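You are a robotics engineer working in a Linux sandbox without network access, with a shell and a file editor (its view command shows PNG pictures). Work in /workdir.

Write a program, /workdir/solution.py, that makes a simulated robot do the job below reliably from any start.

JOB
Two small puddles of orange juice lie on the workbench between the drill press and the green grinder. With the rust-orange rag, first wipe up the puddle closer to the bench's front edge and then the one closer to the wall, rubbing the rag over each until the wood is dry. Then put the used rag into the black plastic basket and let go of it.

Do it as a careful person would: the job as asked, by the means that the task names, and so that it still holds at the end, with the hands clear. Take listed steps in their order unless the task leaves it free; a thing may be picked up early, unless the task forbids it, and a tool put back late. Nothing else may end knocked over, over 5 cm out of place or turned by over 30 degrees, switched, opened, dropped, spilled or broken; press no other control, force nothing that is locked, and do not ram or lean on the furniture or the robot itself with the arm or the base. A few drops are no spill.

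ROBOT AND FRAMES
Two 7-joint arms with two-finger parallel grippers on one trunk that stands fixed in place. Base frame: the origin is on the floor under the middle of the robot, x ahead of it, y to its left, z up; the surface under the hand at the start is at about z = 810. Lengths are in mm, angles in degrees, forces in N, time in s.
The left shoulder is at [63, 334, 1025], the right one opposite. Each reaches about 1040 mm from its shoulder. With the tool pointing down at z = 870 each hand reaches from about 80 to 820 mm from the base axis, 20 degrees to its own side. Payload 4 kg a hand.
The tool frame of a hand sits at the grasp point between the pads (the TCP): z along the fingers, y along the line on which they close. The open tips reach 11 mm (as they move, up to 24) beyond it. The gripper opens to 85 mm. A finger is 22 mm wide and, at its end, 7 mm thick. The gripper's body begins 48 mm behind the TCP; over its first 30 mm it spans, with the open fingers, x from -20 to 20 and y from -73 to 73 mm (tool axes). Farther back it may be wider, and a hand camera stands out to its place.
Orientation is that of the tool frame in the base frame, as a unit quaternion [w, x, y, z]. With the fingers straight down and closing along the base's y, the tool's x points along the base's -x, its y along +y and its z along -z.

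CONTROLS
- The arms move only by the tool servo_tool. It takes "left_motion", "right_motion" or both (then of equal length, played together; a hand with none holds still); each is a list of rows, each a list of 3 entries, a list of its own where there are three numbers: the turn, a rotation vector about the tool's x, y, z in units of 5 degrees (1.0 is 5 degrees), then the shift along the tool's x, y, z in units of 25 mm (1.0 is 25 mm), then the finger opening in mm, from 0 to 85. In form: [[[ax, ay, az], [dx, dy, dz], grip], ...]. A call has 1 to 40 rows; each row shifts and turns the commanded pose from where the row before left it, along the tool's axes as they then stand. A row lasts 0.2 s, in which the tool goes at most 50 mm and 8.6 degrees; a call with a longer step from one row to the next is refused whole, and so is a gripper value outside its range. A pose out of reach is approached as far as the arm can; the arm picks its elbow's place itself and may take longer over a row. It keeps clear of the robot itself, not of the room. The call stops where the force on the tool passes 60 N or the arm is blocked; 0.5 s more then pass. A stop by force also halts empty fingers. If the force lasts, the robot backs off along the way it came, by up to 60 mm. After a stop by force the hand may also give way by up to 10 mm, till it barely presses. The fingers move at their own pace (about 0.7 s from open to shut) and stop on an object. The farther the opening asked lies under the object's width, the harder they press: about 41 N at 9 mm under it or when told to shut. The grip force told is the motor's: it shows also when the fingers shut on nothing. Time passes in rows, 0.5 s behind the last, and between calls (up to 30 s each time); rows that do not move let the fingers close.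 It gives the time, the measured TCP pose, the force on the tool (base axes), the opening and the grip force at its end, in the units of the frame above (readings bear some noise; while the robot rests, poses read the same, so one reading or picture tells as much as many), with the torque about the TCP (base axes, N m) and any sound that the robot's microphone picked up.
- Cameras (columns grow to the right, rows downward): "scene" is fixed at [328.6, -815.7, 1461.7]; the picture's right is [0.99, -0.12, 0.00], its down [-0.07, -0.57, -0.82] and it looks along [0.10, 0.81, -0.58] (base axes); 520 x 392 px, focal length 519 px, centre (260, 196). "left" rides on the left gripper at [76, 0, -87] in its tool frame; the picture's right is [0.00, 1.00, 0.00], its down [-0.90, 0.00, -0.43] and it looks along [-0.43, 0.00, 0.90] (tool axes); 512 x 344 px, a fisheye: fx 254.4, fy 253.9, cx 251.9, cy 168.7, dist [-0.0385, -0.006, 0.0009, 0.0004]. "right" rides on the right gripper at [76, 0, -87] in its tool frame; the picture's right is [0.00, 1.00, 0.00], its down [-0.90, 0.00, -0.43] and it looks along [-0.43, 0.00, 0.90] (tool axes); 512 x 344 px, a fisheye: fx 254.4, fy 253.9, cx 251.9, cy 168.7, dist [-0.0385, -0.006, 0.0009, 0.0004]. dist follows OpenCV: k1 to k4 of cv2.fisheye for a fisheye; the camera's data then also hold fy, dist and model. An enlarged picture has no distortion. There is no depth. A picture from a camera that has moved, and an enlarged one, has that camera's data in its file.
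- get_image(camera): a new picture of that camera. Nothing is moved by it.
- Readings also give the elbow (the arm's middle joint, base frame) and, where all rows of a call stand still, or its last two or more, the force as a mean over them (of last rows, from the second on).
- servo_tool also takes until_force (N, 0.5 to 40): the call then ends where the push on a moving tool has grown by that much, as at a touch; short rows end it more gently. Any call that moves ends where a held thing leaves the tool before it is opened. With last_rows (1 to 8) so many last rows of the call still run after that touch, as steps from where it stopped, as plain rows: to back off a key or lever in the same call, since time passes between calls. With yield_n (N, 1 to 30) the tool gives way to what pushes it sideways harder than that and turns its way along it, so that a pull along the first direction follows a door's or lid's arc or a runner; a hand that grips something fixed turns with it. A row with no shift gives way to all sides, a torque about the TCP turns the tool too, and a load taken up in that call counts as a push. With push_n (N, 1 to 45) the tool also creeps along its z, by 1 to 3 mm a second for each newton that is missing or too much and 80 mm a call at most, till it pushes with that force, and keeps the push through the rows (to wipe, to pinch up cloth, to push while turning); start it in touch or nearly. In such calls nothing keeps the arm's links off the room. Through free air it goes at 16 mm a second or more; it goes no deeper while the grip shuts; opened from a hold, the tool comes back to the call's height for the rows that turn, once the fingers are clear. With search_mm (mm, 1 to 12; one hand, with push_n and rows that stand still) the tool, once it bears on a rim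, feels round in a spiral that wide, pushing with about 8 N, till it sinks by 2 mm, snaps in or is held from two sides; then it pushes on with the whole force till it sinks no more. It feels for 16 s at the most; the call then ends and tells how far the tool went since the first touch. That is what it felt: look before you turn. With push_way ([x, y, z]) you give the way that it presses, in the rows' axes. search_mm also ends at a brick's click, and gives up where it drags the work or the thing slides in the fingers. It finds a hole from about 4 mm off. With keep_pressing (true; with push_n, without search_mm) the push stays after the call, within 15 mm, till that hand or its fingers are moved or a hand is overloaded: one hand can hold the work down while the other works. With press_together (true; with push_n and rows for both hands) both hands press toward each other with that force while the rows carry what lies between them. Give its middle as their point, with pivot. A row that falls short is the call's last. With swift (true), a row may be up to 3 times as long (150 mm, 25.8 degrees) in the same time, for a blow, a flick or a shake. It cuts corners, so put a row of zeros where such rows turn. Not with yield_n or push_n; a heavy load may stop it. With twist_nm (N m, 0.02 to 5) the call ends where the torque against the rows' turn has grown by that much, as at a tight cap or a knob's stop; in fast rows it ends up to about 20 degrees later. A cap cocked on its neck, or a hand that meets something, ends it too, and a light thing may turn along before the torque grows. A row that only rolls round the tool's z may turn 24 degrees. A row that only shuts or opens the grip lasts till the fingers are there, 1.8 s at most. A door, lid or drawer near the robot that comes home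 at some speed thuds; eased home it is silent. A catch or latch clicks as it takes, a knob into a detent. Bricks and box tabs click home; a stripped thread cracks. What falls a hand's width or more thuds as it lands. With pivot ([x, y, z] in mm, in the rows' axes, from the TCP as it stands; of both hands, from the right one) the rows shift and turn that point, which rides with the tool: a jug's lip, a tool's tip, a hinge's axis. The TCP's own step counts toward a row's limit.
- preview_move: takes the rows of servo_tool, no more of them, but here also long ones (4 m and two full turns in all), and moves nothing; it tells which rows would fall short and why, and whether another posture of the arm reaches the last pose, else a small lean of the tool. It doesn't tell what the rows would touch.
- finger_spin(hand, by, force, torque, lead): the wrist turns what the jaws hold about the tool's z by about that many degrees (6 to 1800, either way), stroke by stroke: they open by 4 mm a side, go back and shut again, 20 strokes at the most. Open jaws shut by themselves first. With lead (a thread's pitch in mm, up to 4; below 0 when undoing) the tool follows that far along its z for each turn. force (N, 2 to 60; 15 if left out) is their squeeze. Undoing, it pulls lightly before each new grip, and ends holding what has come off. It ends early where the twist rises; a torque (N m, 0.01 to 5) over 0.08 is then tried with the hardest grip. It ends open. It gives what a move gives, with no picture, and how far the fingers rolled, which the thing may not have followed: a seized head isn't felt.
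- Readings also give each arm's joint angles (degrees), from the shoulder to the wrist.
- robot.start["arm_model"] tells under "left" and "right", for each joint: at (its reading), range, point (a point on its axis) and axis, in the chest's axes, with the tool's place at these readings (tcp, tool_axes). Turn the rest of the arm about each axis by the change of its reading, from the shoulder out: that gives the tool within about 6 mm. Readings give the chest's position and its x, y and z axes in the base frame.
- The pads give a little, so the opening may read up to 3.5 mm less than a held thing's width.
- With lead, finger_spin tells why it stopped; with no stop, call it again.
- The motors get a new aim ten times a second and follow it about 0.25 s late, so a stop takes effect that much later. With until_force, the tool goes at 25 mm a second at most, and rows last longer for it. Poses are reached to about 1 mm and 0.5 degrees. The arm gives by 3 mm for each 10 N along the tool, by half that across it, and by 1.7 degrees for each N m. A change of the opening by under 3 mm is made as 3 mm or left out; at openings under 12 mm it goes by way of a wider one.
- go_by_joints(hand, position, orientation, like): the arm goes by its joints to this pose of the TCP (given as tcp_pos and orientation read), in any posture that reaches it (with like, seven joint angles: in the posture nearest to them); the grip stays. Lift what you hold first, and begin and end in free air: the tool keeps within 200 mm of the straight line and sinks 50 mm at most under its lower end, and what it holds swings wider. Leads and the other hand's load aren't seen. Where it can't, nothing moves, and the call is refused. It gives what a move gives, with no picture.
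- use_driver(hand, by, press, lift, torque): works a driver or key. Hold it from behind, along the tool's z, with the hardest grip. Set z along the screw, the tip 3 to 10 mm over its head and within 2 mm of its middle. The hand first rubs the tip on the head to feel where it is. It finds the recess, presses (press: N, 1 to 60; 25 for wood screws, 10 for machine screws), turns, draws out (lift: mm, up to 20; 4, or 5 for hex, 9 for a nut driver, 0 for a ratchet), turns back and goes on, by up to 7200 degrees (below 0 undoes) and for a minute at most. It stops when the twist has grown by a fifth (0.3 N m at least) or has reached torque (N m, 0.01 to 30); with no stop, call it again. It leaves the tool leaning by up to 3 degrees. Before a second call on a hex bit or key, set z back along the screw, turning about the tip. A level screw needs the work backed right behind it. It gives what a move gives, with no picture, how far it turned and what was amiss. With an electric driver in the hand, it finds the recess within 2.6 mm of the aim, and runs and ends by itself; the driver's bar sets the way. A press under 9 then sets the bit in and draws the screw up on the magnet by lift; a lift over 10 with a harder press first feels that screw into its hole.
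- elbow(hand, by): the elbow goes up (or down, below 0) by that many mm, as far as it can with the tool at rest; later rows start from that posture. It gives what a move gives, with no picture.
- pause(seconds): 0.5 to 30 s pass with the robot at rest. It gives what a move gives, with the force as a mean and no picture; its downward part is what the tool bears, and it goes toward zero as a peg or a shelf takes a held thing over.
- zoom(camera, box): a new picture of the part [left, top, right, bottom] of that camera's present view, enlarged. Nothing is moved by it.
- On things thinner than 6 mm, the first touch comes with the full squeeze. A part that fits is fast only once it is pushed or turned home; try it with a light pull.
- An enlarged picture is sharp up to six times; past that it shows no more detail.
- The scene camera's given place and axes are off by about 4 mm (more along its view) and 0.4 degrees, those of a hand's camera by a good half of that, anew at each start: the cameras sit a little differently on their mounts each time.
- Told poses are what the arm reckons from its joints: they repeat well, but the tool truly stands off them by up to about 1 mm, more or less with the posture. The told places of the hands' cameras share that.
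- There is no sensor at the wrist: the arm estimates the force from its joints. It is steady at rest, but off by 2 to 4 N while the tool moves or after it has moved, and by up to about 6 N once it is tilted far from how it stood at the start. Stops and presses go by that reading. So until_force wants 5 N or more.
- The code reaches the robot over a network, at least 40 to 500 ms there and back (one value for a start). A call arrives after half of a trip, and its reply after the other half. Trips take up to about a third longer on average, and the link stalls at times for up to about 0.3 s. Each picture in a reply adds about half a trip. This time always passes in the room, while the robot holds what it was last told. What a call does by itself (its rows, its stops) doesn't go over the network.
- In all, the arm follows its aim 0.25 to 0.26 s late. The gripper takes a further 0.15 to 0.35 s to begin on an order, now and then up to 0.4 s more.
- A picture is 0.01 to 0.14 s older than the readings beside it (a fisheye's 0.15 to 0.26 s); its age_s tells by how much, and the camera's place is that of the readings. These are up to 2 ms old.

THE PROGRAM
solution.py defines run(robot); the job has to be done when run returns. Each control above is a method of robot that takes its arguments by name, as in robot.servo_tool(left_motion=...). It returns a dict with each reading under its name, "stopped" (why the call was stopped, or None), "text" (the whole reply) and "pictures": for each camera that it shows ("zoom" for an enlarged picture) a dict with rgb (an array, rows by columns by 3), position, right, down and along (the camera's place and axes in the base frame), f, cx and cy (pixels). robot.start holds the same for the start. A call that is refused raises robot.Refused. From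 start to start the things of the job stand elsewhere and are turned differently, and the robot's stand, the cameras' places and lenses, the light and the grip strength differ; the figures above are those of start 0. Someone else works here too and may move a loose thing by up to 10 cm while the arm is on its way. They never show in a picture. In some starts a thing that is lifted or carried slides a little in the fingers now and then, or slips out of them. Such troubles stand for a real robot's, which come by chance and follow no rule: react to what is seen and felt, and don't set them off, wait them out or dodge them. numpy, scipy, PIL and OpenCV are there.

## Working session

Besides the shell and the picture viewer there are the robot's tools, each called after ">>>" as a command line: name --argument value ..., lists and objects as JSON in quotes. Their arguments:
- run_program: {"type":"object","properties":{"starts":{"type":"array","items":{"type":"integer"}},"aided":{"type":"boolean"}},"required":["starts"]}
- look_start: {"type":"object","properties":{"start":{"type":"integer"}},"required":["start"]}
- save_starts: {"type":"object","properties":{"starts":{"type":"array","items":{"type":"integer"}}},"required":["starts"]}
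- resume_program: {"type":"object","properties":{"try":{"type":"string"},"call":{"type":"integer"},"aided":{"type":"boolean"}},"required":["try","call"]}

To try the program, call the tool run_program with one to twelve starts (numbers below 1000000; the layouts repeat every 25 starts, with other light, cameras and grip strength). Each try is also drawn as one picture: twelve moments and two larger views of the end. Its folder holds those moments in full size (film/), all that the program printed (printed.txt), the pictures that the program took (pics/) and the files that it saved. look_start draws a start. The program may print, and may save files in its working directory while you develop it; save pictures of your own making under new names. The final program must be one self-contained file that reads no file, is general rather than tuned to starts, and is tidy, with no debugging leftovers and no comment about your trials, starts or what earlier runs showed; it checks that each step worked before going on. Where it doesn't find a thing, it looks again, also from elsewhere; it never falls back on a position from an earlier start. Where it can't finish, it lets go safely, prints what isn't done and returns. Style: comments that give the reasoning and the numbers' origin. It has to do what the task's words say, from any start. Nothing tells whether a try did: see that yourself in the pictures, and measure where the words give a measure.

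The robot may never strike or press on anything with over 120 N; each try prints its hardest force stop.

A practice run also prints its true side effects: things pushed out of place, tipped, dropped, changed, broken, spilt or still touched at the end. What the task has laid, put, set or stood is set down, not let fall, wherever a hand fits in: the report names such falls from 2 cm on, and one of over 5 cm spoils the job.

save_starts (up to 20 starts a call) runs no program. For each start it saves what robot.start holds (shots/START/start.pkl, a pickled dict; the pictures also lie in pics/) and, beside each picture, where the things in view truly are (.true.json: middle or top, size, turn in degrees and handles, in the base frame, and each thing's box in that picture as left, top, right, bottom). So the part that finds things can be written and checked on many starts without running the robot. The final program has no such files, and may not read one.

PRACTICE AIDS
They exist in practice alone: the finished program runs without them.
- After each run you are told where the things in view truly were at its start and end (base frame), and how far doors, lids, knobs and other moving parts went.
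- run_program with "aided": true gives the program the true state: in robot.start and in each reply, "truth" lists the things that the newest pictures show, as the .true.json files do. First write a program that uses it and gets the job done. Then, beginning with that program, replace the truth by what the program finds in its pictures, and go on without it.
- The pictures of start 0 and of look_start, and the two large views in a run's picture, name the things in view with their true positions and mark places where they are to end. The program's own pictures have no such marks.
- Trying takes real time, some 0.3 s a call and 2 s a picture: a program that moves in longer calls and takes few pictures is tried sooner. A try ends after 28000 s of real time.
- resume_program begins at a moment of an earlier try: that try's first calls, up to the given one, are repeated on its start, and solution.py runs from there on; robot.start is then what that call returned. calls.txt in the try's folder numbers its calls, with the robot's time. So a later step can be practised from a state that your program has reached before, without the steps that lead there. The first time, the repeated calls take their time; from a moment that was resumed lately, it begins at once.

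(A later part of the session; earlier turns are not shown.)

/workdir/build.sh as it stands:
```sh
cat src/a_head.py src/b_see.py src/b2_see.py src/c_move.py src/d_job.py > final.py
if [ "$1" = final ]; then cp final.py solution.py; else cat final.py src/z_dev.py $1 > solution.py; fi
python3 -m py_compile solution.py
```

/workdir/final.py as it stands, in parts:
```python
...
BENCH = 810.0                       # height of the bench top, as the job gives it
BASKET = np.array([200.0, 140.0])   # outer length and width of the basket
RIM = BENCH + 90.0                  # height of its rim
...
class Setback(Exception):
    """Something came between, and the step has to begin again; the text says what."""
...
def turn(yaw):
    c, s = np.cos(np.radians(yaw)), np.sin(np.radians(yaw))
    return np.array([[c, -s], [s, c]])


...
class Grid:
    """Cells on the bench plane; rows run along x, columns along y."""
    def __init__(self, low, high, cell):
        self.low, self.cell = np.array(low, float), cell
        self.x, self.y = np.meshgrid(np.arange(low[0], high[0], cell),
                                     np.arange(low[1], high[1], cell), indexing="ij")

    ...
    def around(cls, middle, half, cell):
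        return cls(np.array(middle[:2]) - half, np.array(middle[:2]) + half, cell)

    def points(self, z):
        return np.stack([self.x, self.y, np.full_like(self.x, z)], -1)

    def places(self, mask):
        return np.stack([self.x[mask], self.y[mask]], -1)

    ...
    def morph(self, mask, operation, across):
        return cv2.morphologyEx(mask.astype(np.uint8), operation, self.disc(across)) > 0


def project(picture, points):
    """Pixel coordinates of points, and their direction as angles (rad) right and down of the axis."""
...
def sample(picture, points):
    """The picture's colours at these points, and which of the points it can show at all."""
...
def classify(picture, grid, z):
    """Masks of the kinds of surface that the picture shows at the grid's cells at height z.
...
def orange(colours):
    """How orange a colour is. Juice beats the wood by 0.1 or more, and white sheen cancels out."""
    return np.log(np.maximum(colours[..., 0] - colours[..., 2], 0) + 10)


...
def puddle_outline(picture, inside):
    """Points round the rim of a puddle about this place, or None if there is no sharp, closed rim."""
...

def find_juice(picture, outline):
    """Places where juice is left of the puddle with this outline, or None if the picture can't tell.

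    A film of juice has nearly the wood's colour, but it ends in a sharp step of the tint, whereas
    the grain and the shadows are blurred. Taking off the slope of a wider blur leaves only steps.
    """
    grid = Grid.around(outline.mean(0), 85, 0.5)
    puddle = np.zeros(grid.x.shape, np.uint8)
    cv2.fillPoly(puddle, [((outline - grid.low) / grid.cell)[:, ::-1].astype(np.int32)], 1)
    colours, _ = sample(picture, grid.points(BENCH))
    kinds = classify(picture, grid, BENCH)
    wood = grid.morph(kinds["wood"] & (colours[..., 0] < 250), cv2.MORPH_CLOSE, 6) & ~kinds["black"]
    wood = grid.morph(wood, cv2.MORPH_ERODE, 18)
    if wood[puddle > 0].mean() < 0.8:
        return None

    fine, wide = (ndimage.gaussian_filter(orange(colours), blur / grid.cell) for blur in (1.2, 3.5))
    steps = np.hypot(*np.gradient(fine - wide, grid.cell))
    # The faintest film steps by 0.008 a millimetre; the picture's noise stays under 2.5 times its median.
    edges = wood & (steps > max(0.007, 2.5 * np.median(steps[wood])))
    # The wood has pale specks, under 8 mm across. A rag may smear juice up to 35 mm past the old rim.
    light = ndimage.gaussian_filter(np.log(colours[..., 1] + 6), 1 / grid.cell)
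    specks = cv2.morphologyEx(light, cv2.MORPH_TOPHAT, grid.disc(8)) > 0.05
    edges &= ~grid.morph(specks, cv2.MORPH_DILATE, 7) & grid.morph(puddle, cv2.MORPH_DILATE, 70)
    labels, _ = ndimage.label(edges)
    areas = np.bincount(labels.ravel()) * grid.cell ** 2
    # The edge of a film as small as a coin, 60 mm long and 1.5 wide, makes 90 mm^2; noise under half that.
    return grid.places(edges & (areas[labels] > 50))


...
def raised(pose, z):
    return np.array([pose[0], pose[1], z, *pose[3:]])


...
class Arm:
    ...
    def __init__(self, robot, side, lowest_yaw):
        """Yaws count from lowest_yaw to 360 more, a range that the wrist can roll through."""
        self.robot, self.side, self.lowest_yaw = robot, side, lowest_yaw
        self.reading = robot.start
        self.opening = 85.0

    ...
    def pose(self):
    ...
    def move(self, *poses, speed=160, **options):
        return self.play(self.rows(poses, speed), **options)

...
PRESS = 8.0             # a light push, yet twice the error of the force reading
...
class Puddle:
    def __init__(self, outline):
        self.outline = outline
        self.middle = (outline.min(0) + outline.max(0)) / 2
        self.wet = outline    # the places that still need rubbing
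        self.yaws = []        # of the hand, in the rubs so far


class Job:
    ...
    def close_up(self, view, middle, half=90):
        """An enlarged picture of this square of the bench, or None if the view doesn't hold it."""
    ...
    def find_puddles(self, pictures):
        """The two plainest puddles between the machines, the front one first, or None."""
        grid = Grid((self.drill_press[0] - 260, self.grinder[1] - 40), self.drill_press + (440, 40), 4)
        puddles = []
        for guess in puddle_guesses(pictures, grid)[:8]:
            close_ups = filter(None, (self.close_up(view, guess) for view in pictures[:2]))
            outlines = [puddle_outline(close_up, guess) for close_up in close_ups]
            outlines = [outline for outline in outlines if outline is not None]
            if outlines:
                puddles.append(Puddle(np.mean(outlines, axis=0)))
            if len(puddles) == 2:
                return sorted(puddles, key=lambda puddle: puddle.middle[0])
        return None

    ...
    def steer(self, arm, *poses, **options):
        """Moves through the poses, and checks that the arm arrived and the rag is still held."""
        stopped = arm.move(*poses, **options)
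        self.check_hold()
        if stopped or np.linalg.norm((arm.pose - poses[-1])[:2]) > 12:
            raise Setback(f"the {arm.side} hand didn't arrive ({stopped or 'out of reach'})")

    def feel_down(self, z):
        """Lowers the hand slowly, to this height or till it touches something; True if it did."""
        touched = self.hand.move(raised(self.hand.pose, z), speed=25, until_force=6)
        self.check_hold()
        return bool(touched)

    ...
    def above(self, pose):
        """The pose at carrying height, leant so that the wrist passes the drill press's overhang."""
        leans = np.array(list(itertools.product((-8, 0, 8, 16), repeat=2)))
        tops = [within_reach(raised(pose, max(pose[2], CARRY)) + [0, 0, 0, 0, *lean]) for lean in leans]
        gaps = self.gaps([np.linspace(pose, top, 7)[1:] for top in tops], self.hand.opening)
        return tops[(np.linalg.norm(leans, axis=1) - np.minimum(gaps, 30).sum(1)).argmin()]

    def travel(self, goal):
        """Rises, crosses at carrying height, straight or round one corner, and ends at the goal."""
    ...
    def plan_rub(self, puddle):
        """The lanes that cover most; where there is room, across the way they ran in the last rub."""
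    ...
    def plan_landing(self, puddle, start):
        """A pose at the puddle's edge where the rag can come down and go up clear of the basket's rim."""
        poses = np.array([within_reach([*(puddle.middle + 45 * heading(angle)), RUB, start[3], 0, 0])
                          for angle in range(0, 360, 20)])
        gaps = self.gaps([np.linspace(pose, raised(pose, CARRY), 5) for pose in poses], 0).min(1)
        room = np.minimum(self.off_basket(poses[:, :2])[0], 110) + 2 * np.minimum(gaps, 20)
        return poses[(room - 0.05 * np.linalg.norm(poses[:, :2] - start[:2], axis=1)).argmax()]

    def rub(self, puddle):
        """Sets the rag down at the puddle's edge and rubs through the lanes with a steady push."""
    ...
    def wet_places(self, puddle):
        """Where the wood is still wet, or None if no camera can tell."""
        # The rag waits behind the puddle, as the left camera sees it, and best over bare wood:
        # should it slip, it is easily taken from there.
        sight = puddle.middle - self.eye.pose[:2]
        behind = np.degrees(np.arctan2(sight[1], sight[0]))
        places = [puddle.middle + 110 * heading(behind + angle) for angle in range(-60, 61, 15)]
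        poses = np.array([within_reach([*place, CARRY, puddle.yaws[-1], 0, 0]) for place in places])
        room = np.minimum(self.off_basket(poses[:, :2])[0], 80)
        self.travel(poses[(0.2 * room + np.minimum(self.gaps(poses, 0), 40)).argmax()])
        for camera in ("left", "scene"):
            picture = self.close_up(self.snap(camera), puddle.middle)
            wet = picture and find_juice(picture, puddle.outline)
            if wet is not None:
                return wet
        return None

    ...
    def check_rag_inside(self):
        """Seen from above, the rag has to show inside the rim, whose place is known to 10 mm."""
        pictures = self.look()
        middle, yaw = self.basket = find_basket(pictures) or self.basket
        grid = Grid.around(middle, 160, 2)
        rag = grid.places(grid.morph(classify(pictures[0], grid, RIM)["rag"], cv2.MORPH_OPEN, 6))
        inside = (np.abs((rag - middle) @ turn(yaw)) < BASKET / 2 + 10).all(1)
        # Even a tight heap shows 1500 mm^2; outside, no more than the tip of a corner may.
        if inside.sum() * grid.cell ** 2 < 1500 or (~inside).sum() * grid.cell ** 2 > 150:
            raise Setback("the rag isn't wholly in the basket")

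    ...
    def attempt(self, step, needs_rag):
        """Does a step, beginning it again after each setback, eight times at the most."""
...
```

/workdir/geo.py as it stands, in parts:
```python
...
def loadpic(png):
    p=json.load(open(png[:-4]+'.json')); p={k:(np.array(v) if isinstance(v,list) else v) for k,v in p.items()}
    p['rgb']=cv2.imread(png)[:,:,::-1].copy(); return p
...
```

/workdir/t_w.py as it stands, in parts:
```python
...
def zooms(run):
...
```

>>> run_program --starts '[9223,2030,6138]'

```text
start 9223: the program ran to its end; ended at 234 s after 124 calls; force stops 0; side effects: none; picture: runs/020_start9223/film.png
truly, at the start (base frame, mm): shop rag middle [770.0, -52.0, 811.0], its own corners [[871.0, -101.0, 811.0], [869.0, -101.0, 813.0], [671.0, -96.0, 812.0], [671.0, -99.0, 811.0]], 52% lying open; plastic basket middle [342.0, -145.0, 855.0], turned 149.0 degrees; drill press guard middle [456.0, 230.0, 1300.0], turned to 85.0 degrees (shut 0.0, open 85.0); drill press chuck middle [590.0, 230.0, 1207.0], turned to 0.0 degrees (shut 0.0, open 360.0); wire wheel middle [490.0, -325.0, 970.0], turned to 0.0 degrees (shut 0.0, open 360.0); drill press quill middle [590.0, 230.0, 1307.0], slid to -0.0 (shut 0.0, open 70.0); aluminium spacer middle [380.0, 240.0, 820.0], turned -90.0 degrees; drill press feed lever middle [640.0, 126.0, 1370.0], turned to -0.0 degrees (shut 0.0, open 120.0); pine cleat middle [380.0, 350.0, 820.0], turned -90.0 degrees; bench grinder switch middle [400.0, -460.0, 853.0], turned to -0.0 degrees (shut 0.0, open 50.0)
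truly, at the end (base frame, mm): shop rag middle [337.0, -156.0, 827.0], its own corners [[335.0, -165.0, 815.0], [338.0, -169.0, 816.0], [281.0, -185.0, 815.0], [287.0, -184.0, 815.0]], 21% lying open; plastic basket middle [342.0, -145.0, 855.0], turned 149.0 degrees; drill press guard middle [456.0, 230.0, 1300.0], turned to 85.0 degrees (shut 0.0, open 85.0); wire wheel middle [490.0, -325.0, 970.0], turned to 0.0 degrees (shut 0.0, open 360.0); drill press chuck middle [590.0, 230.0, 1207.0], turned to 0.0 degrees (shut 0.0, open 360.0); drill press quill middle [590.0, 230.0, 1307.0], slid to -0.0 (shut 0.0, open 70.0); aluminium spacer middle [380.0, 240.0, 820.0], turned -90.0 degrees; pine cleat middle [380.0, 350.0, 820.0], turned -90.0 degrees; bench grinder switch middle [400.0, -460.0, 853.0], turned to -0.0 degrees (shut 0.0, open 50.0)
truly, parts that move: drill press guard turns from 0 (shut) to 85 (open) degrees: 85 at the start, 85 to 85 on the way, 85 at the end; drill press chuck turns from 0 (shut) to 360 (open) degrees: 0 at the start, 0 to 0 on the way, 0 at the end; wire wheel turns from 0 (shut) to 360 (open) degrees: 0 at the start, 0 to 0 on the way, 0 at the end; drill press quill slides from 0 (shut) to 70 (open) mm: -0 at the start, -0 to -0 on the way, -0 at the end; drill press feed lever turns from 0 (shut) to 120 (open) degrees: -0 at the start, -0 to -0 on the way, -0 at the end; bench grinder switch turns from 0 (shut) to 50 (open) degrees: -0 at the start, -0 to -0 on the way, -0 at the end
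basket ([340, -148], 148)
10s survey: d[504, 132] g[517, -300] p[[373, 67], [552, -50]]
40s take_rag: [714, -66, 976, 15, 14, 4] w3.1 f34.8
81s wet_places: 0
123s wet_places: 493
145s wet_places: 219
166s wet_places: 492
189s wet_places: 444
211s wet_places: 265
basket ([342, -148], 148)
Not done: get the wood at [552. -50.] quite dry

start 2030: the program ran to its end; ended at 115 s after 80 calls; force stops 0; side effects: none; picture: runs/020_start2030/film.png
truly, at the start (base frame, mm): shop rag middle [820.0, -52.0, 811.0], its own corners [[921.0, -101.0, 811.0], [919.0, -101.0, 813.0], [721.0, -96.0, 812.0], [721.0, -99.0, 811.0]], 52% lying open; plastic basket middle [352.0, -287.0, 855.0], turned 83.0 degrees; drill press guard middle [506.0, 230.0, 1300.0], turned to 85.0 degrees (shut 0.0, open 85.0); wire wheel middle [540.0, -325.0, 970.0], turned to 0.0 degrees (shut 0.0, open 360.0); drill press chuck middle [640.0, 230.0, 1207.0], turned to 0.0 degrees (shut 0.0, open 360.0); drill press quill middle [640.0, 230.0, 1307.0], slid to -0.0 (shut 0.0, open 70.0); drill press feed lever middle [690.0, 126.0, 1370.0], turned to -0.0 degrees (shut 0.0, open 120.0); bench grinder switch middle [450.0, -460.0, 853.0], turned to -0.0 degrees (shut 0.0, open 50.0); aluminium spacer middle [430.0, 240.0, 820.0], turned -90.0 degrees; buffing wheel middle [540.0, -635.0, 970.0], turned to 0.0 degrees (shut 0.0, open 360.0)
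truly, at the end (base frame, mm): shop rag middle [353.0, -280.0, 826.0], its own corners [[385.0, -270.0, 816.0], [385.0, -271.0, 815.0], [385.0, -354.0, 815.0], [361.0, -322.0, 821.0]], 22% lying open; plastic basket middle [352.0, -287.0, 855.0], turned 83.0 degrees; wire wheel middle [540.0, -325.0, 970.0], turned to 0.0 degrees (shut 0.0, open 360.0); drill press guard middle [506.0, 230.0, 1300.0], turned to 85.0 degrees (shut 0.0, open 85.0); bench grinder switch middle [450.0, -460.0, 853.0], turned to -0.0 degrees (shut 0.0, open 50.0); drill press chuck middle [640.0, 230.0, 1207.0], turned to 0.0 degrees (shut 0.0, open 360.0); aluminium spacer middle [430.0, 240.0, 820.0], turned -90.0 degrees; drill press quill middle [640.0, 230.0, 1307.0], slid to -0.0 (shut 0.0, open 70.0); pine cleat middle [430.0, 350.0, 820.0], turned -90.0 degrees; buffing wheel middle [540.0, -635.0, 970.0], turned to 0.0 degrees (shut 0.0, open 360.0)
truly, parts that move: drill press guard turns from 0 (shut) to 85 (open) degrees: 85 at the start, 85 to 85 on the way, 85 at the end; wire wheel turns from 0 (shut) to 360 (open) degrees: 0 at the start, 0 to 0 on the way, 0 at the end; drill press chuck turns from 0 (shut) to 360 (open) degrees: 0 at the start, 0 to 0 on the way, 0 at the end; drill press quill slides from 0 (shut) to 70 (open) mm: -0 at the start, -0 to -0 on the way, -0 at the end; drill press feed lever turns from 0 (shut) to 120 (open) degrees: -0 at the start, -0 to -0 on the way, -0 at the end; bench grinder switch turns from 0 (shut) to 50 (open) degrees: -0 at the start, -0 to -0 on the way, -0 at the end; buffing wheel turns from 0 (shut) to 360 (open) degrees: 0 at the start, 0 to 0 on the way, 0 at the end
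basket ([350, -284], 84)
10s survey: d[552, 136] g[564, -295] p[[420, 70], [598, -45]]
31s take_rag: [745, -67, 978, 15, 19, 5] w3.6 f4.3
65s wet_places: 0
98s wet_places: 0
basket ([350, -284], 84)
The wood is dry and the rag is in the basket.

start 6138: the program ran to its end; ended at 154 s after 128 calls; force stops 0; side effects: none; picture: runs/020_start6138/film.png
truly, at the start (base frame, mm): shop rag middle [820.0, -2.0, 811.0], its own corners [[921.0, -51.0, 811.0], [919.0, -51.0, 813.0], [721.0, -46.0, 812.0], [721.0, -49.0, 811.0]], 52% lying open; plastic basket middle [369.0, -200.0, 855.0], turned -96.0 degrees; wire wheel middle [540.0, -275.0, 970.0], turned to 0.0 degrees (shut 0.0, open 360.0); drill press chuck middle [640.0, 280.0, 1207.0], turned to 0.0 degrees (shut 0.0, open 360.0); drill press quill middle [640.0, 280.0, 1307.0], slid to -0.0 (shut 0.0, open 70.0); bench grinder switch middle [450.0, -410.0, 853.0], turned to -0.0 degrees (shut 0.0, open 50.0); drill press feed lever middle [690.0, 176.0, 1370.0], turned to -0.0 degrees (shut 0.0, open 120.0); aluminium spacer middle [430.0, 290.0, 820.0], turned -90.0 degrees; buffing wheel middle [540.0, -585.0, 970.0], turned to 0.0 degrees (shut 0.0, open 360.0)
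truly, at the end (base frame, mm): shop rag middle [366.0, -199.0, 827.0], its own corners [[377.0, -175.0, 817.0], [357.0, -168.0, 820.0], [426.0, -228.0, 824.0], [409.0, -216.0, 815.0]], 17% lying open; plastic basket middle [369.0, -200.0, 855.0], turned -96.0 degrees; wire wheel middle [540.0, -275.0, 970.0], turned to 0.0 degrees (shut 0.0, open 360.0); drill press guard middle [506.0, 280.0, 1300.0], turned to 85.0 degrees (shut 0.0, open 85.0); bench grinder switch middle [450.0, -410.0, 853.0], turned to -0.0 degrees (shut 0.0, open 50.0); drill press chuck middle [640.0, 280.0, 1207.0], turned to 0.0 degrees (shut 0.0, open 360.0); drill press quill middle [640.0, 280.0, 1307.0], slid to -0.0 (shut 0.0, open 70.0); aluminium spacer middle [430.0, 290.0, 820.0], turned -90.0 degrees; pine cleat middle [430.0, 400.0, 820.0], turned -90.0 degrees; buffing wheel middle [540.0, -585.0, 970.0], turned to 0.0 degrees (shut 0.0, open 360.0)
truly, parts that move: wire wheel turns from 0 (shut) to 360 (open) degrees: 0 at the start, 0 to 0 on the way, 0 at the end; drill press chuck turns from 0 (shut) to 360 (open) degrees: 0 at the start, 0 to 0 on the way, 0 at the end; drill press quill slides from 0 (shut) to 70 (open) mm: -0 at the start, -0 to -0 on the way, -0 at the end; bench grinder switch turns from 0 (shut) to 50 (open) degrees: -0 at the start, -0 to -0 on the way, -0 at the end; drill press feed lever turns from 0 (shut) to 120 (open) degrees: -0 at the start, -0 to -0 on the way, -0 at the end; buffing wheel turns from 0 (shut) to 360 (open) degrees: 0 at the start, 0 to 0 on the way, 0 at the end; drill press guard turns from 0 (shut) to 85 (open) degrees: 85 at the start, 85 to 85 on the way, 85 at the end
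basket ([370, -200], 84)
10s survey: d[556, 180] g[569, -243] p[[423, 120], [603, 2]]
31s take_rag: [743, -36, 975, 30, 21, 12] w4.4 f4.8
66s wet_places: 0
98s wet_places: 0
basket ([368, -202], 84)
Again: the rag isn't wholly in the basket
Again: the rag is no longer where I aimed
138s take_rag: [358, -224, 982, 30, 4, 3] w8.0 f19.1
basket ([368, -202], 84)
The wood is dry and the rag is in the basket.
```

```bash
cd /workdir && ls runs/020_start9223/pics | grep png | tr '\n' ' '; echo; ls runs/020_start6138/pics | grep png | tr '\n' ' '; python3 t_w.py 020_start9223
```

```text
000_left.png 000_right.png 000_scene.png 004_right.png 005_left.png 006_scene.png 007_zoom.png 008_zoom.png 009_zoom.png 010_zoom.png 012_right.png 014_left.png 015_scene.png 018_left.png 019_scene.png 020_right.png 021_left.png 022_scene.png 024_right.png 025_left.png 026_scene.png 033_left.png 034_scene.png 036_left.png 037_scene.png 042_left.png 044_scene.png 046_left.png 047_scene.png 052_left.png 053_zoom.png 056_left.png 057_scene.png 059_left.png 060_scene.png 065_left.png 066_scene.png 068_left.png 069_scene.png 074_left.png 075_zoom.png 078_left.png 079_scene.png 081_left.png 082_scene.png 087_left.png 088_zoom.png 091_left.png 092_scene.png 094_left.png 095_scene.png 100_left.png 101_zoom.png 103_left.png 105_scene.png 107_left.png 108_scene.png 113_left.png 114_zoom.png 116_left.png 117_scene.png 119_left.png 120_scene.png 125_left.png 126_zoom.png 127_left.png 128_scene.png 130_left.png 131_scene.png 133_left.png 134_scene.png 140_right.png 141_left.png 142_scene.png 
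000_left.png 000_right.png 000_scene.png 004_right.png 005_left.png 006_scene.png 007_zoom.png 008_zoom.png 009_zoom.png 010_zoom.png 012_right.png 013_left.png 014_scene.png 017_left.png 018_scene.png 019_right.png 020_left.png 021_scene.png 023_right.png 024_left.png 025_scene.png 032_left.png 033_scene.png 035_left.png 036_scene.png 041_left.png 042_scene.png 044_left.png 045_scene.png 050_left.png 051_zoom.png 054_left.png 055_scene.png 057_left.png 058_scene.png 063_left.png 064_scene.png 066_left.png 067_scene.png 072_left.png 073_zoom.png 074_left.png 075_scene.png 077_left.png 078_scene.png 080_left.png 081_scene.png 088_right.png 089_left.png 090_scene.png 092_right.png 093_left.png 094_scene.png 096_left.png 097_scene.png 098_right.png 099_left.png 100_scene.png 102_right.png 103_left.png 104_scene.png 107_right.png 108_left.png 109_scene.png 111_left.png 112_scene.png 113_right.png 114_left.png 115_scene.png 117_right.png 118_left.png 119_scene.png 124_left.png 125_scene.png 127_left.png 128_scene.png 130_left.png 131_scene.png 138_right.png 139_left.png 140_scene.png 
```

View /workdir/view/w.png

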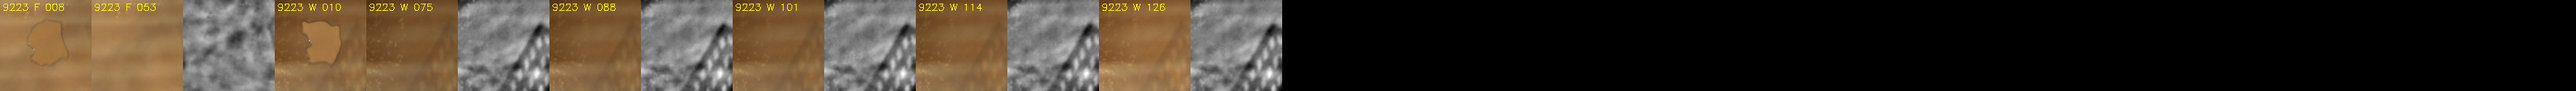

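```bash
cd /workdir && cat > t_x.py <<'EOF'
import sys
exec(open('t_w.py').read().split("if __name__")[0])
run=sys.argv[1]; which=int(sys.argv[2])
Z=[z for z in zooms(run) if z[0]==which]
out=puddle_outline(Z[0][2], np.array(Z[0][3],float))
cols=[]
for i,n,p,c0 in Z[:4]:
    g=Grid.around(out.mean(0),85,0.5); c,sh=sample(p,g.points(810))
    im=np.clip(c[...,::-1]*1.3,0,255).astype(np.uint8).copy()
    im2=im.copy()
    w=find_juice(p,out)
    if w is not None and len(w):
        ij=((w-g.low)/g.cell).astype(int); im2[ij[:,0],ij[:,1]]=(255,0,0)
    cv2.polylines(im2,[((out-g.low)/g.cell)[:,::-1].astype(np.int32)],True,(0,255,0),1)
    cols.append(np.vstack([im[::-1,::-1],im2[::-1,::-1]]))
cv2.imwrite('view/x.png',np.hstack(cols))
EOF
python3 t_x.py 020_start9223 1; cat mont.py; python3 mont.py view/m.png 3 512 runs/020_start6138/pics/088_right.png runs/020_start6138/pics/089_left.png runs/020_start6138/pics/090_scene.png runs/020_start9223/pics/074_left.png runs/020_start9223/pics/075_zoom.png runs/020_start9223/pics/004_right.png
```

```text
import sys,cv2,numpy as np
out,cols,w=sys.argv[1],int(sys.argv[2]),int(sys.argv[3])
ims=[]
for f in sys.argv[4:]:
    im=cv2.imread(f); h=int(w*0.77); s=min(w/im.shape[1],h/im.shape[0])
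    im=cv2.resize(im,None,fx=s,fy=s,interpolation=cv2.INTER_AREA if s<1 else cv2.INTER_CUBIC)[:h,:w]
    im=cv2.copyMakeBorder(im,0,h-im.shape[0],0,w-im.shape[1],0)
    cv2.putText(im,f.split('/')[-1][:-4],(3,14),0,.5,(0,255,255),1); ims.append(im)
while len(ims)%cols: ims.append(ims[0]*0)
cv2.imwrite(out,np.vstack([np.hstack(ims[i:i+cols]) for i in range(0,len(ims),cols)]))
```

View /workdir/view/x.png

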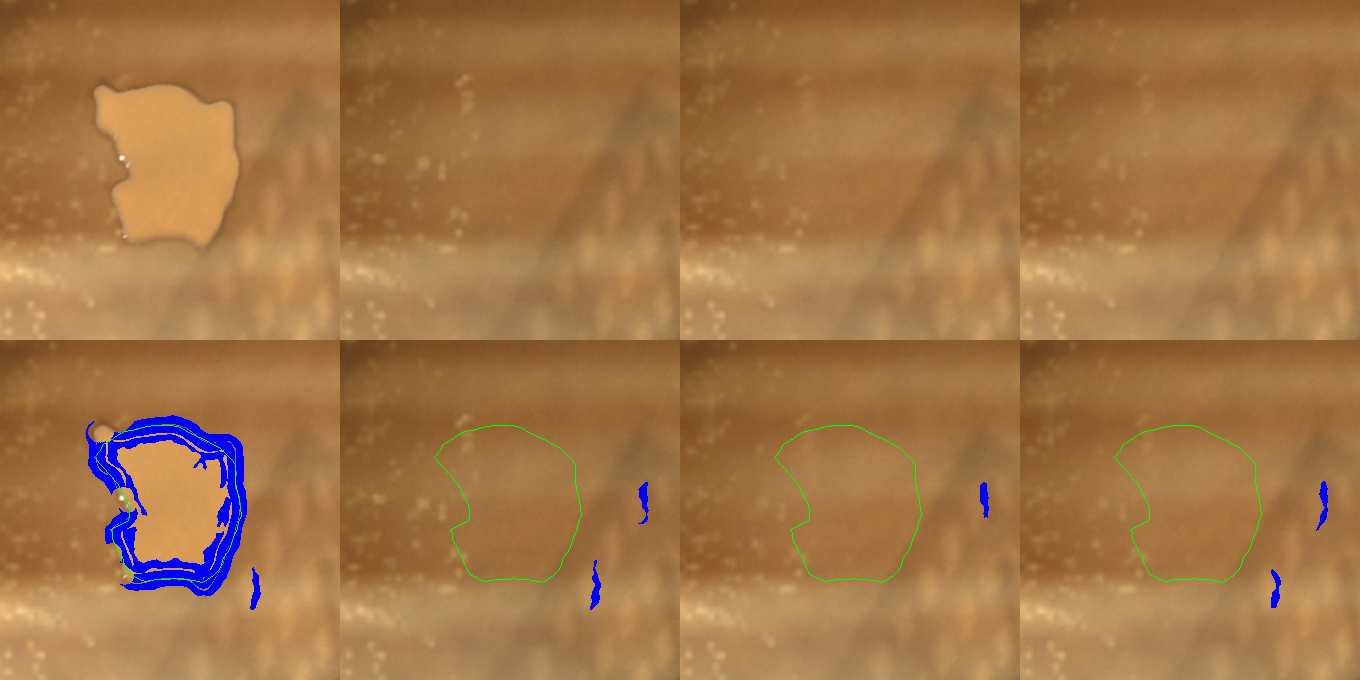

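View /workdir/view/m.png

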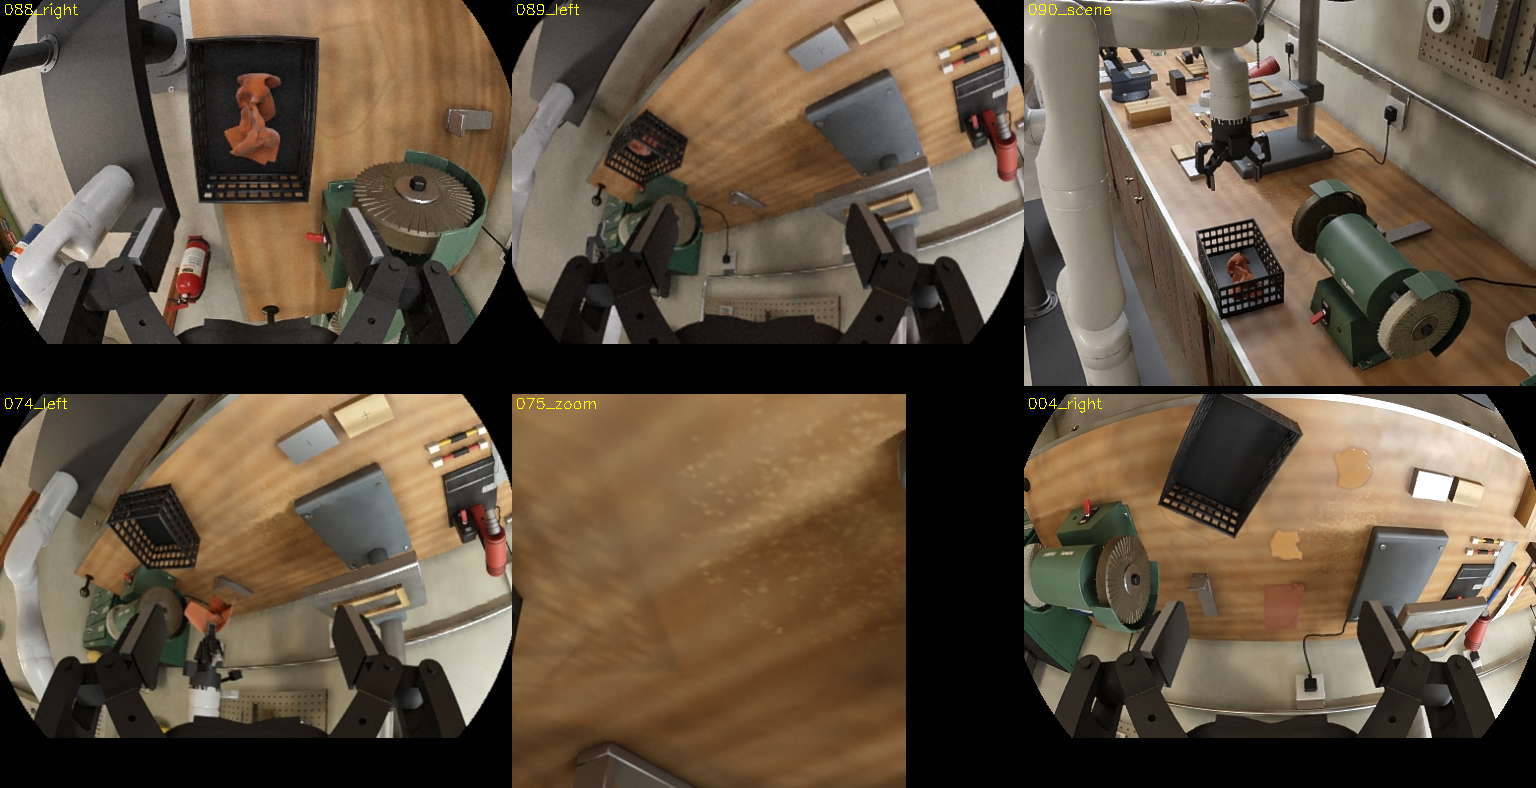

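```bash
cd /workdir && cat geo.py | head -40; cat > t_y.py <<'EOF'
import sys,glob
exec(open('final.py').read())
from geo import loadpic
p=loadpic('runs/020_start6138/pics/088_right.png'); p['camera']='right'; p['opening']=85
middle,yaw=np.array([368,-202]),84
grid = Grid.around(middle, 160, 2)
m=grid.morph(classify(p, grid, RIM)["rag"], cv2.MORPH_OPEN, 6)
lab,n=ndimage.label(m)
c,_=sample(p,grid.points(RIM))
for k in range(1,n+1):
    pl=grid.places(lab==k); u,v,_,_=project(p,np.c_[pl,np.full(len(pl),RIM)])
    print(k,len(pl)*4,pl.mean(0).round(),u.mean().round(),v.mean().round(),c[lab==k].mean(0).round())
EOF
python3 t_y.py
```

```text
import numpy as np, cv2, pickle, json
def load(s): return pickle.load(open(f'shots/{s}/start.pkl','rb'))
def truth(s):
    T={}
    for c in('scene','right','left'):
        for t in json.load(open(f'shots/{s}/pics/000_{c}.true.json'))['things']: T[t['name']]=t
    return T
def loadpic(png):
    p=json.load(open(png[:-4]+'.json')); p={k:(np.array(v) if isinstance(v,list) else v) for k,v in p.items()}
    p['rgb']=cv2.imread(png)[:,:,::-1].copy(); return p
def project(p,P):
    d=np.asarray(P,float)-p['position']
    x,y,z=d@p['right'],d@p['down'],d@p['along']
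    if p.get('model')=='fisheye':
        r=np.hypot(x,y)+1e-9; th=np.arctan2(r,z); k=p['dist']; t2=th*th
        s=th*(1+t2*(k[0]+t2*(k[1]+t2*(k[2]+t2*k[3]))))/r
        return np.stack([p['cx']+p['f']*s*x,p['cy']+p.get('fy',p['f'])*s*y],-1)
    z=np.where(z>1,z,np.nan)
    return np.stack([p['cx']+p['f']*x/z,p['cy']+p.get('fy',p['f'])*y/z],-1)
def ortho(p,x0,x1,y0,y1,z=810,res=1.0):
    # rows: x decreasing (far at top), cols: y decreasing
    X,Y=np.meshgrid(np.arange(x1,x0,-res),np.arange(y1,y0,-res),indexing='ij')
    uv=np.nan_to_num(project(p,np.stack([X,Y,np.full_like(X,z)],-1)),nan=-10).astype(np.float32)
    return cv2.remap(p['rgb'],uv[...,0],uv[...,1],cv2.INTER_CUBIC)
def grid(im,x0,x1,y0,y1,res,step=100):
    im=im.copy()
    for x in range(int(np.ceil(x0/step)*step),int(x1),step):
        r=int((x1-x)/res); cv2.line(im,(0,r),(8,r),(0,255,255),1); cv2.putText(im,str(x),(9,r+4),0,.35,(0,255,255),1)
        for y in range(int(np.ceil(y0/step)*step),int(y1),step):
            cv2.drawMarker(im,(int((y1-y)/res),r),(0,255,255),0,5)
    for y in range(int(np.ceil(y0/step)*step),int(y1),step):
        c=int((y1-y)/res); cv2.putText(im,str(y),(c-10,10),0,.35,(0,255,255),1)
    return im
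def ray(p,uv):
    x=(uv[0]-p['cx'])/p['f']; y=(uv[1]-p['cy'])/p.get('fy',p['f'])
    if p.get('model')=='fisheye':
        rd=np.hypot(x,y); th=rd; k=p['dist']
        for _ in range(20):
            t2=th*th; th=rd/(1+t2*(k[0]+t2*(k[1]+t2*(k[2]+t2*k[3]))))
        v=np.array([x/rd*np.sin(th),y/rd*np.sin(th),np.cos(th)])
1 180 [ 271. -350.] 194.0 238.0 [82. 43. 36.]
2 4420 [ 373. -197.] 254.0 122.0 [123.  70.  48.]
```

```bash
cd /workdir && python3 - <<'EOF'
import re
p='src/b2_see.py'; s=open(p).read()
old=s[s.index('def find_juice'):s.index('    # The wood has pale specks')]
new='''def tint_steps(picture, grid):
    """How sharply the tint changes at each cell; taking off a wider blur leaves out gentle slopes."""
    tint = orange(sample(picture, grid.points(BENCH))[0])
    fine, wide = (ndimage.gaussian_filter(tint, blur / grid.cell) for blur in (1.2, 3.5))
    return np.hypot(*np.gradient(fine - wide, grid.cell))


def find_juice(picture, outline, unwiped):
    """Places where juice is left of the puddle with this outline, or None if the picture can't tell.

    A film of juice has nearly the wood's colour, but it ends in a sharp step of the tint, whereas
    the grain and most shadows are blurred. `unwiped` is a picture from before the first rub.
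    """
    grid = Grid.around(outline.mean(0), 85, 0.5)
    puddle = np.zeros(grid.x.shape, np.uint8)
    cv2.fillPoly(puddle, [((outline - grid.low) / grid.cell)[:, ::-1].astype(np.int32)], 1)
    colours, _ = sample(picture, grid.points(BENCH))
    kinds = classify(picture, grid, BENCH)
    wood = grid.morph(kinds["wood"] & (colours[..., 0] < 250), cv2.MORPH_CLOSE, 6) & ~kinds["black"]
    wood = grid.morph(wood, cv2.MORPH_ERODE, 18)
    if wood[puddle > 0].mean() < 0.8:
        return None

    # The faintest film steps by 0.008 a millimetre; the picture's noise stays under 2.5 times its median.
    steps, old_steps = tint_steps(picture, grid), tint_steps(unwiped, grid)
    edges = wood & (steps > max(0.007, 2.5 * np.median(steps[wood])))
    # The basket's lattice casts a shadow just as sharp. So a step has to be half as steep again as
    # it was at first, except along the puddle's own rim, which then stepped by 0.02 or more.
    edges &= (steps > 1.5 * old_steps) | grid.morph(old_steps > 0.015, cv2.MORPH_DILATE, 12)
'''
s=s.replace(old,new); open(p,'w').write(s)

p='src/d_job.py'; s=open(p).read()
s=s.replace('''    def __init__(self, outline):
        self.outline = outline
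''','''    def __init__(self, outline, picture):
        self.outline, self.picture = outline, picture
''')
s=s.replace('''            close_ups = filter(None, (self.close_up(view, guess) for view in pictures[:2]))
''','''            close_ups = list(filter(None, (self.close_up(view, guess) for view in pictures[:2])))
''')
s=s.replace("puddles.append(Puddle(np.mean(outlines, axis=0)))","puddles.append(Puddle(np.mean(outlines, axis=0), close_ups[-1]))")
s=s.replace("find_juice(picture, puddle.outline)","find_juice(picture, puddle.outline, puddle.picture)")
old=s[s.index("        rag = grid.places(grid.morph(classify(pictures[0], grid, RIM)"):s.index("            raise Setback(\"the rag isn't wholly")]
new='''        rusty = grid.morph(classify(pictures[0], grid, RIM)["rag"], cv2.MORPH_OPEN, 6)
        inside = (np.abs((grid.points(RIM)[..., :2] - middle) @ turn(yaw)) < BASKET / 2 + 10).all(-1)
        # Cloth that hangs over the rim is of a piece with the rest, shaded folds of 20 mm aside.
        # Other red things, such as the grinder's switch, stand apart from it.
        rag = rusty & ndimage.binary_propagation(rusty & inside, mask=grid.morph(rusty, cv2.MORPH_CLOSE, 20))
        # Even a tight heap shows 1500 mm^2; outside, no more than the tip of a corner may.
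        if (rag & inside).sum() * grid.cell ** 2 < 1500 or (rag & ~inside).sum() * grid.cell ** 2 > 150:
'''
s=s.replace(old,new); open(p,'w').write(s)
EOF
cat > e11.py <<'EOF'

# experiment: short partial rubs, to photograph real films
def run(robot):
    job = Job(robot)
    job.attempt(job.survey, False)
    job.attempt(lambda: None, True)
    for puddle in job.puddles:
        for k in range(4):
            lanes = job.plan_rub(puddle)
            landing = job.plan_landing(puddle, lanes[0])
            job.travel(job.above(landing))
            job.steer(job.hand, raised(landing, landing[2] + 30), speed=120)
            job.feel_down(landing[2] - 15)
            part = lanes[[0, 5]] if k % 2 == 0 else lanes[[-1, -6]]
            path = [raised(pose, job.hand.pose[2]) for pose in part]
            job.hand.move(*path, speed=200, push_n=PRESS, push_way=job.hand.down)
            puddle.yaws.append(lanes[0, 3])
            job.wet_places(puddle)
EOF
sh build.sh e11.py; awk 'length>108' final.py; grep -n "check_rag_inside" -A16 src/d_job.py | tail -18
```

```text
        rag = rusty & ndimage.binary_propagation(rusty & inside, mask=grid.morph(rusty, cv2.MORPH_CLOSE, 20))
387-
388:    def check_rag_inside(self):
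389-        """Seen from above, the rag has to show inside the rim, whose place is known to 10 mm."""
390-        pictures = self.look()
391-        middle, yaw = self.basket = find_basket(pictures) or self.basket
392-        grid = Grid.around(middle, 160, 2)
393-        rusty = grid.morph(classify(pictures[0], grid, RIM)["rag"], cv2.MORPH_OPEN, 6)
394-        inside = (np.abs((grid.points(RIM)[..., :2] - middle) @ turn(yaw)) < BASKET / 2 + 10).all(-1)
395-        # Cloth that hangs over the rim is of a piece with the rest, shaded folds of 20 mm aside.
396-        # Other red things, such as the grinder's switch, stand apart from it.
397-        rag = rusty & ndimage.binary_propagation(rusty & inside, mask=grid.morph(rusty, cv2.MORPH_CLOSE, 20))
398-        # Even a tight heap shows 1500 mm^2; outside, no more than the tip of a corner may.
399-        if (rag & inside).sum() * grid.cell ** 2 < 1500 or (rag & ~inside).sum() * grid.cell ** 2 > 150:
400-            raise Setback("the rag isn't wholly in the basket")
401-
402-    # -------------------------------------------------------------- steps and setbacks
403-
404-    def rise(self):
```

>>> run_program --starts '[9223,2030,3058]'

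```text
start 9223: the program ran to its end; ended at 163 s after 82 calls; force stops 0; side effects: rag is still touched; picture: runs/021_start9223/film.png
truly, at the start (base frame, mm): shop rag middle [770.0, -52.0, 811.0], its own corners [[871.0, -101.0, 811.0], [869.0, -101.0, 813.0], [671.0, -96.0, 812.0], [671.0, -99.0, 811.0]], 52% lying open; plastic basket middle [342.0, -145.0, 855.0], turned 149.0 degrees; drill press guard middle [456.0, 230.0, 1300.0], turned to 85.0 degrees (shut 0.0, open 85.0); drill press chuck middle [590.0, 230.0, 1207.0], turned to 0.0 degrees (shut 0.0, open 360.0); wire wheel middle [490.0, -325.0, 970.0], turned to 0.0 degrees (shut 0.0, open 360.0); drill press quill middle [590.0, 230.0, 1307.0], slid to -0.0 (shut 0.0, open 70.0); aluminium spacer middle [380.0, 240.0, 820.0], turned -90.0 degrees; drill press feed lever middle [640.0, 126.0, 1370.0], turned to -0.0 degrees (shut 0.0, open 120.0); pine cleat middle [380.0, 350.0, 820.0], turned -90.0 degrees; bench grinder switch middle [400.0, -460.0, 853.0], turned to -0.0 degrees (shut 0.0, open 50.0)
truly, at the end (base frame, mm): shop rag middle [554.0, -164.0, 995.0], its own corners [[566.0, -182.0, 932.0], [575.0, -182.0, 936.0], [544.0, -208.0, 983.0], [549.0, -206.0, 982.0]], 18% lying open; plastic basket middle [342.0, -145.0, 855.0], turned 149.0 degrees; wire wheel middle [490.0, -325.0, 970.0], turned to 0.0 degrees (shut 0.0, open 360.0); drill press guard middle [456.0, 230.0, 1300.0], turned to 85.0 degrees (shut 0.0, open 85.0); angle bracket middle [710.0, -250.0, 835.0], turned -90.0 degrees; drill press chuck middle [590.0, 230.0, 1207.0], turned to 0.0 degrees (shut 0.0, open 360.0); drill press quill middle [590.0, 230.0, 1307.0],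 slid to -0.0 (shut 0.0, open 70.0); aluminium spacer middle [380.0, 240.0, 820.0], turned -90.0 degrees; pine cleat middle [380.0, 350.0, 820.0], turned -90.0 degrees
truly, parts that move: drill press guard turns from 0 (shut) to 85 (open) degrees: 85 at the start, 85 to 85 on the way, 85 at the end; drill press chuck turns from 0 (shut) to 360 (open) degrees: 0 at the start, 0 to 0 on the way, 0 at the end; wire wheel turns from 0 (shut) to 360 (open) degrees: 0 at the start, 0 to 0 on the way, 0 at the end; drill press quill slides from 0 (shut) to 70 (open) mm: -0 at the start, -0 to -0 on the way, -0 at the end; drill press feed lever turns from 0 (shut) to 120 (open) degrees: -0 at the start, -0 to -0 on the way, -0 at the end; bench grinder switch turns from 0 (shut) to 50 (open) degrees: -0 at the start, -0 to -0 on the way, -0 at the end
basket ([340, -148], 148)
10s survey: d[504, 132] g[517, -300] p[[373, 67], [552, -50]]
41s take_rag: [714, -65, 977, 15, 14, 4] w3.1 f35.1
55s wet_places: 404
71s wet_places: 0
86s wet_places: 0
101s wet_places: 0
116s wet_places: 2798
131s wet_places: 0
146s wet_places: 0
162s wet_places: 0

start 2030: the program ran to its end; ended at 131 s after 82 calls; force stops 0; side effects: rag is still touched; picture: runs/021_start2030/film.png
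truly, at the start (base frame, mm): shop rag middle [820.0, -52.0, 811.0], its own corners [[921.0, -101.0, 811.0], [919.0, -101.0, 813.0], [721.0, -96.0, 812.0], [721.0, -99.0, 811.0]], 52% lying open; plastic basket middle [352.0, -287.0, 855.0], turned 83.0 degrees; drill press guard middle [506.0, 230.0, 1300.0], turned to 85.0 degrees (shut 0.0, open 85.0); wire wheel middle [540.0, -325.0, 970.0], turned to 0.0 degrees (shut 0.0, open 360.0); drill press chuck middle [640.0, 230.0, 1207.0], turned to 0.0 degrees (shut 0.0, open 360.0); drill press quill middle [640.0, 230.0, 1307.0], slid to -0.0 (shut 0.0, open 70.0); drill press feed lever middle [690.0, 126.0, 1370.0], turned to -0.0 degrees (shut 0.0, open 120.0); bench grinder switch middle [450.0, -460.0, 853.0], turned to -0.0 degrees (shut 0.0, open 50.0); aluminium spacer middle [430.0, 240.0, 820.0], turned -90.0 degrees; buffing wheel middle [540.0, -635.0, 970.0], turned to 0.0 degrees (shut 0.0, open 360.0)
truly, at the end (base frame, mm): shop rag middle [573.0, -156.0, 991.0], its own corners [[588.0, -131.0, 922.0], [588.0, -146.0, 926.0], [547.0, -204.0, 990.0], [553.0, -200.0, 986.0]], 15% lying open; plastic basket middle [352.0, -287.0, 855.0], turned 83.0 degrees; wire wheel middle [540.0, -325.0, 970.0], turned to 0.0 degrees (shut 0.0, open 360.0); drill press guard middle [506.0, 230.0, 1300.0], turned to 85.0 degrees (shut 0.0, open 85.0); angle bracket middle [765.0, -250.0, 835.0], turned -90.0 degrees; drill press chuck middle [640.0, 230.0, 1207.0], turned to 0.0 degrees (shut 0.0, open 360.0); aluminium spacer middle [430.0, 240.0, 820.0], turned -90.0 degrees; drill press quill middle [640.0, 230.0, 1307.0], slid to -0.0 (shut 0.0, open 70.0); pine cleat middle [430.0, 350.0, 820.0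], turned -90.0 degrees
truly, parts that move: drill press guard turns from 0 (shut) to 85 (open) degrees: 85 at the start, 85 to 85 on the way, 85 at the end; wire wheel turns from 0 (shut) to 360 (open) degrees: 0 at the start, 0 to 0 on the way, 0 at the end; drill press chuck turns from 0 (shut) to 360 (open) degrees: 0 at the start, 0 to 0 on the way, 0 at the end; drill press quill slides from 0 (shut) to 70 (open) mm: -0 at the start, -0 to -0 on the way, -0 at the end; drill press feed lever turns from 0 (shut) to 120 (open) degrees: -0 at the start, -0 to -0 on the way, -0 at the end; bench grinder switch turns from 0 (shut) to 50 (open) degrees: -0 at the start, -0 to -0 on the way, -0 at the end; buffing wheel turns from 0 (shut) to 360 (open) degrees: 0 at the start, 0 to 0 on the way, 0 at the end
basket ([350, -284], 84)
10s survey: d[552, 136] g[562, -296] p[[421, 70], [598, -44]]
31s take_rag: [746, -65, 980, 15, 19, 5] w3.3 f13.8
44s wet_places: 2797
56s wet_places: 0
69s wet_places: 0
81s wet_places: 0
94s wet_places: 2706
106s wet_places: 0
118s wet_places: 0
131s wet_places: 0

start 3058: the program ran to its end; ended at 132 s after 82 calls; force stops 0; side effects: rag is still touched; picture: runs/021_start3058/film.png
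truly, at the start (base frame, mm): shop rag middle [820.0, -2.0, 811.0], its own corners [[921.0, -51.0, 811.0], [919.0, -51.0, 813.0], [721.0, -46.0, 812.0], [721.0, -49.0, 811.0]], 52% lying open; plastic basket middle [409.0, -171.0, 855.0], turned 11.0 degrees; drill press guard middle [506.0, 280.0, 1300.0], turned to 85.0 degrees (shut 0.0, open 85.0); wire wheel middle [540.0, -275.0, 970.0], turned to 0.0 degrees (shut 0.0, open 360.0); drill press chuck middle [640.0, 280.0, 1207.0], turned to 0.0 degrees (shut 0.0, open 360.0); drill press quill middle [640.0, 280.0, 1307.0], slid to -0.0 (shut 0.0, open 70.0); drill press feed lever middle [690.0, 176.0, 1370.0], turned to -0.0 degrees (shut 0.0, open 120.0); bench grinder switch middle [450.0, -410.0, 853.0], turned to -0.0 degrees (shut 0.0, open 50.0); aluminium spacer middle [430.0, 290.0, 820.0], turned -90.0 degrees
truly, at the end (base frame, mm): shop rag middle [601.0, -113.0, 991.0], its own corners [[610.0, -83.0, 921.0], [607.0, -91.0, 925.0], [580.0, -158.0, 989.0], [586.0, -160.0, 984.0]], 13% lying open; plastic basket middle [409.0, -171.0, 855.0], turned 11.0 degrees; wire wheel middle [540.0, -275.0, 970.0], turned to 0.0 degrees (shut 0.0, open 360.0); drill press guard middle [506.0, 280.0, 1300.0], turned to 85.0 degrees (shut 0.0, open 85.0); angle bracket middle [777.0, -200.0, 835.0], turned -90.0 degrees; drill press chuck middle [640.0, 280.0, 1207.0], turned to 0.0 degrees (shut 0.0, open 360.0); drill press quill middle [640.0, 280.0, 1307.0], slid to -0.0 (shut 0.0, open 70.0); aluminium spacer middle [430.0, 290.0, 820.0], turned -90.0 degrees; pine cleat middle [430.0, 400.0, 820.0], turned -90.0 degrees; drill press plug middle [977.0, 80.0, 980.0], turned -90.0 degrees; drill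 press feed lever middle [690.0, 176.0, 1370.0], turned to -0.0 degrees (shut 0.0, open 120.0)
truly, parts that move: drill press guard turns from 0 (shut) to 85 (open) degrees: 85 at the start, 85 to 85 on the way, 85 at the end; wire wheel turns from 0 (shut) to 360 (open) degrees: 0 at the start, 0 to 0 on the way, 0 at the end; drill press chuck turns from 0 (shut) to 360 (open) degrees: 0 at the start, 0 to 0 on the way, 0 at the end; drill press quill slides from 0 (shut) to 70 (open) mm: -0 at the start, -0 to -0 on the way, -0 at the end; drill press feed lever turns from 0 (shut) to 120 (open) degrees: -0 at the start, -0 to -0 on the way, -0 at the end; bench grinder switch turns from 0 (shut) to 50 (open) degrees: -0 at the start, -0 to -0 on the way, -0 at the end
basket ([408, -170], 12)
9s survey: d[560, 180] g[571, -247] p[[422, 119], [600, 2]]
31s take_rag: [741, -33, 976, 30, 21, 12] w3.2 f10.0
44s wet_places: 3921
57s wet_places: 0
69s wet_places: 0
82s wet_places: 0
93s wet_places: 5157
106s wet_places: 1588
119s wet_places: 0
131s wet_places: 0
```

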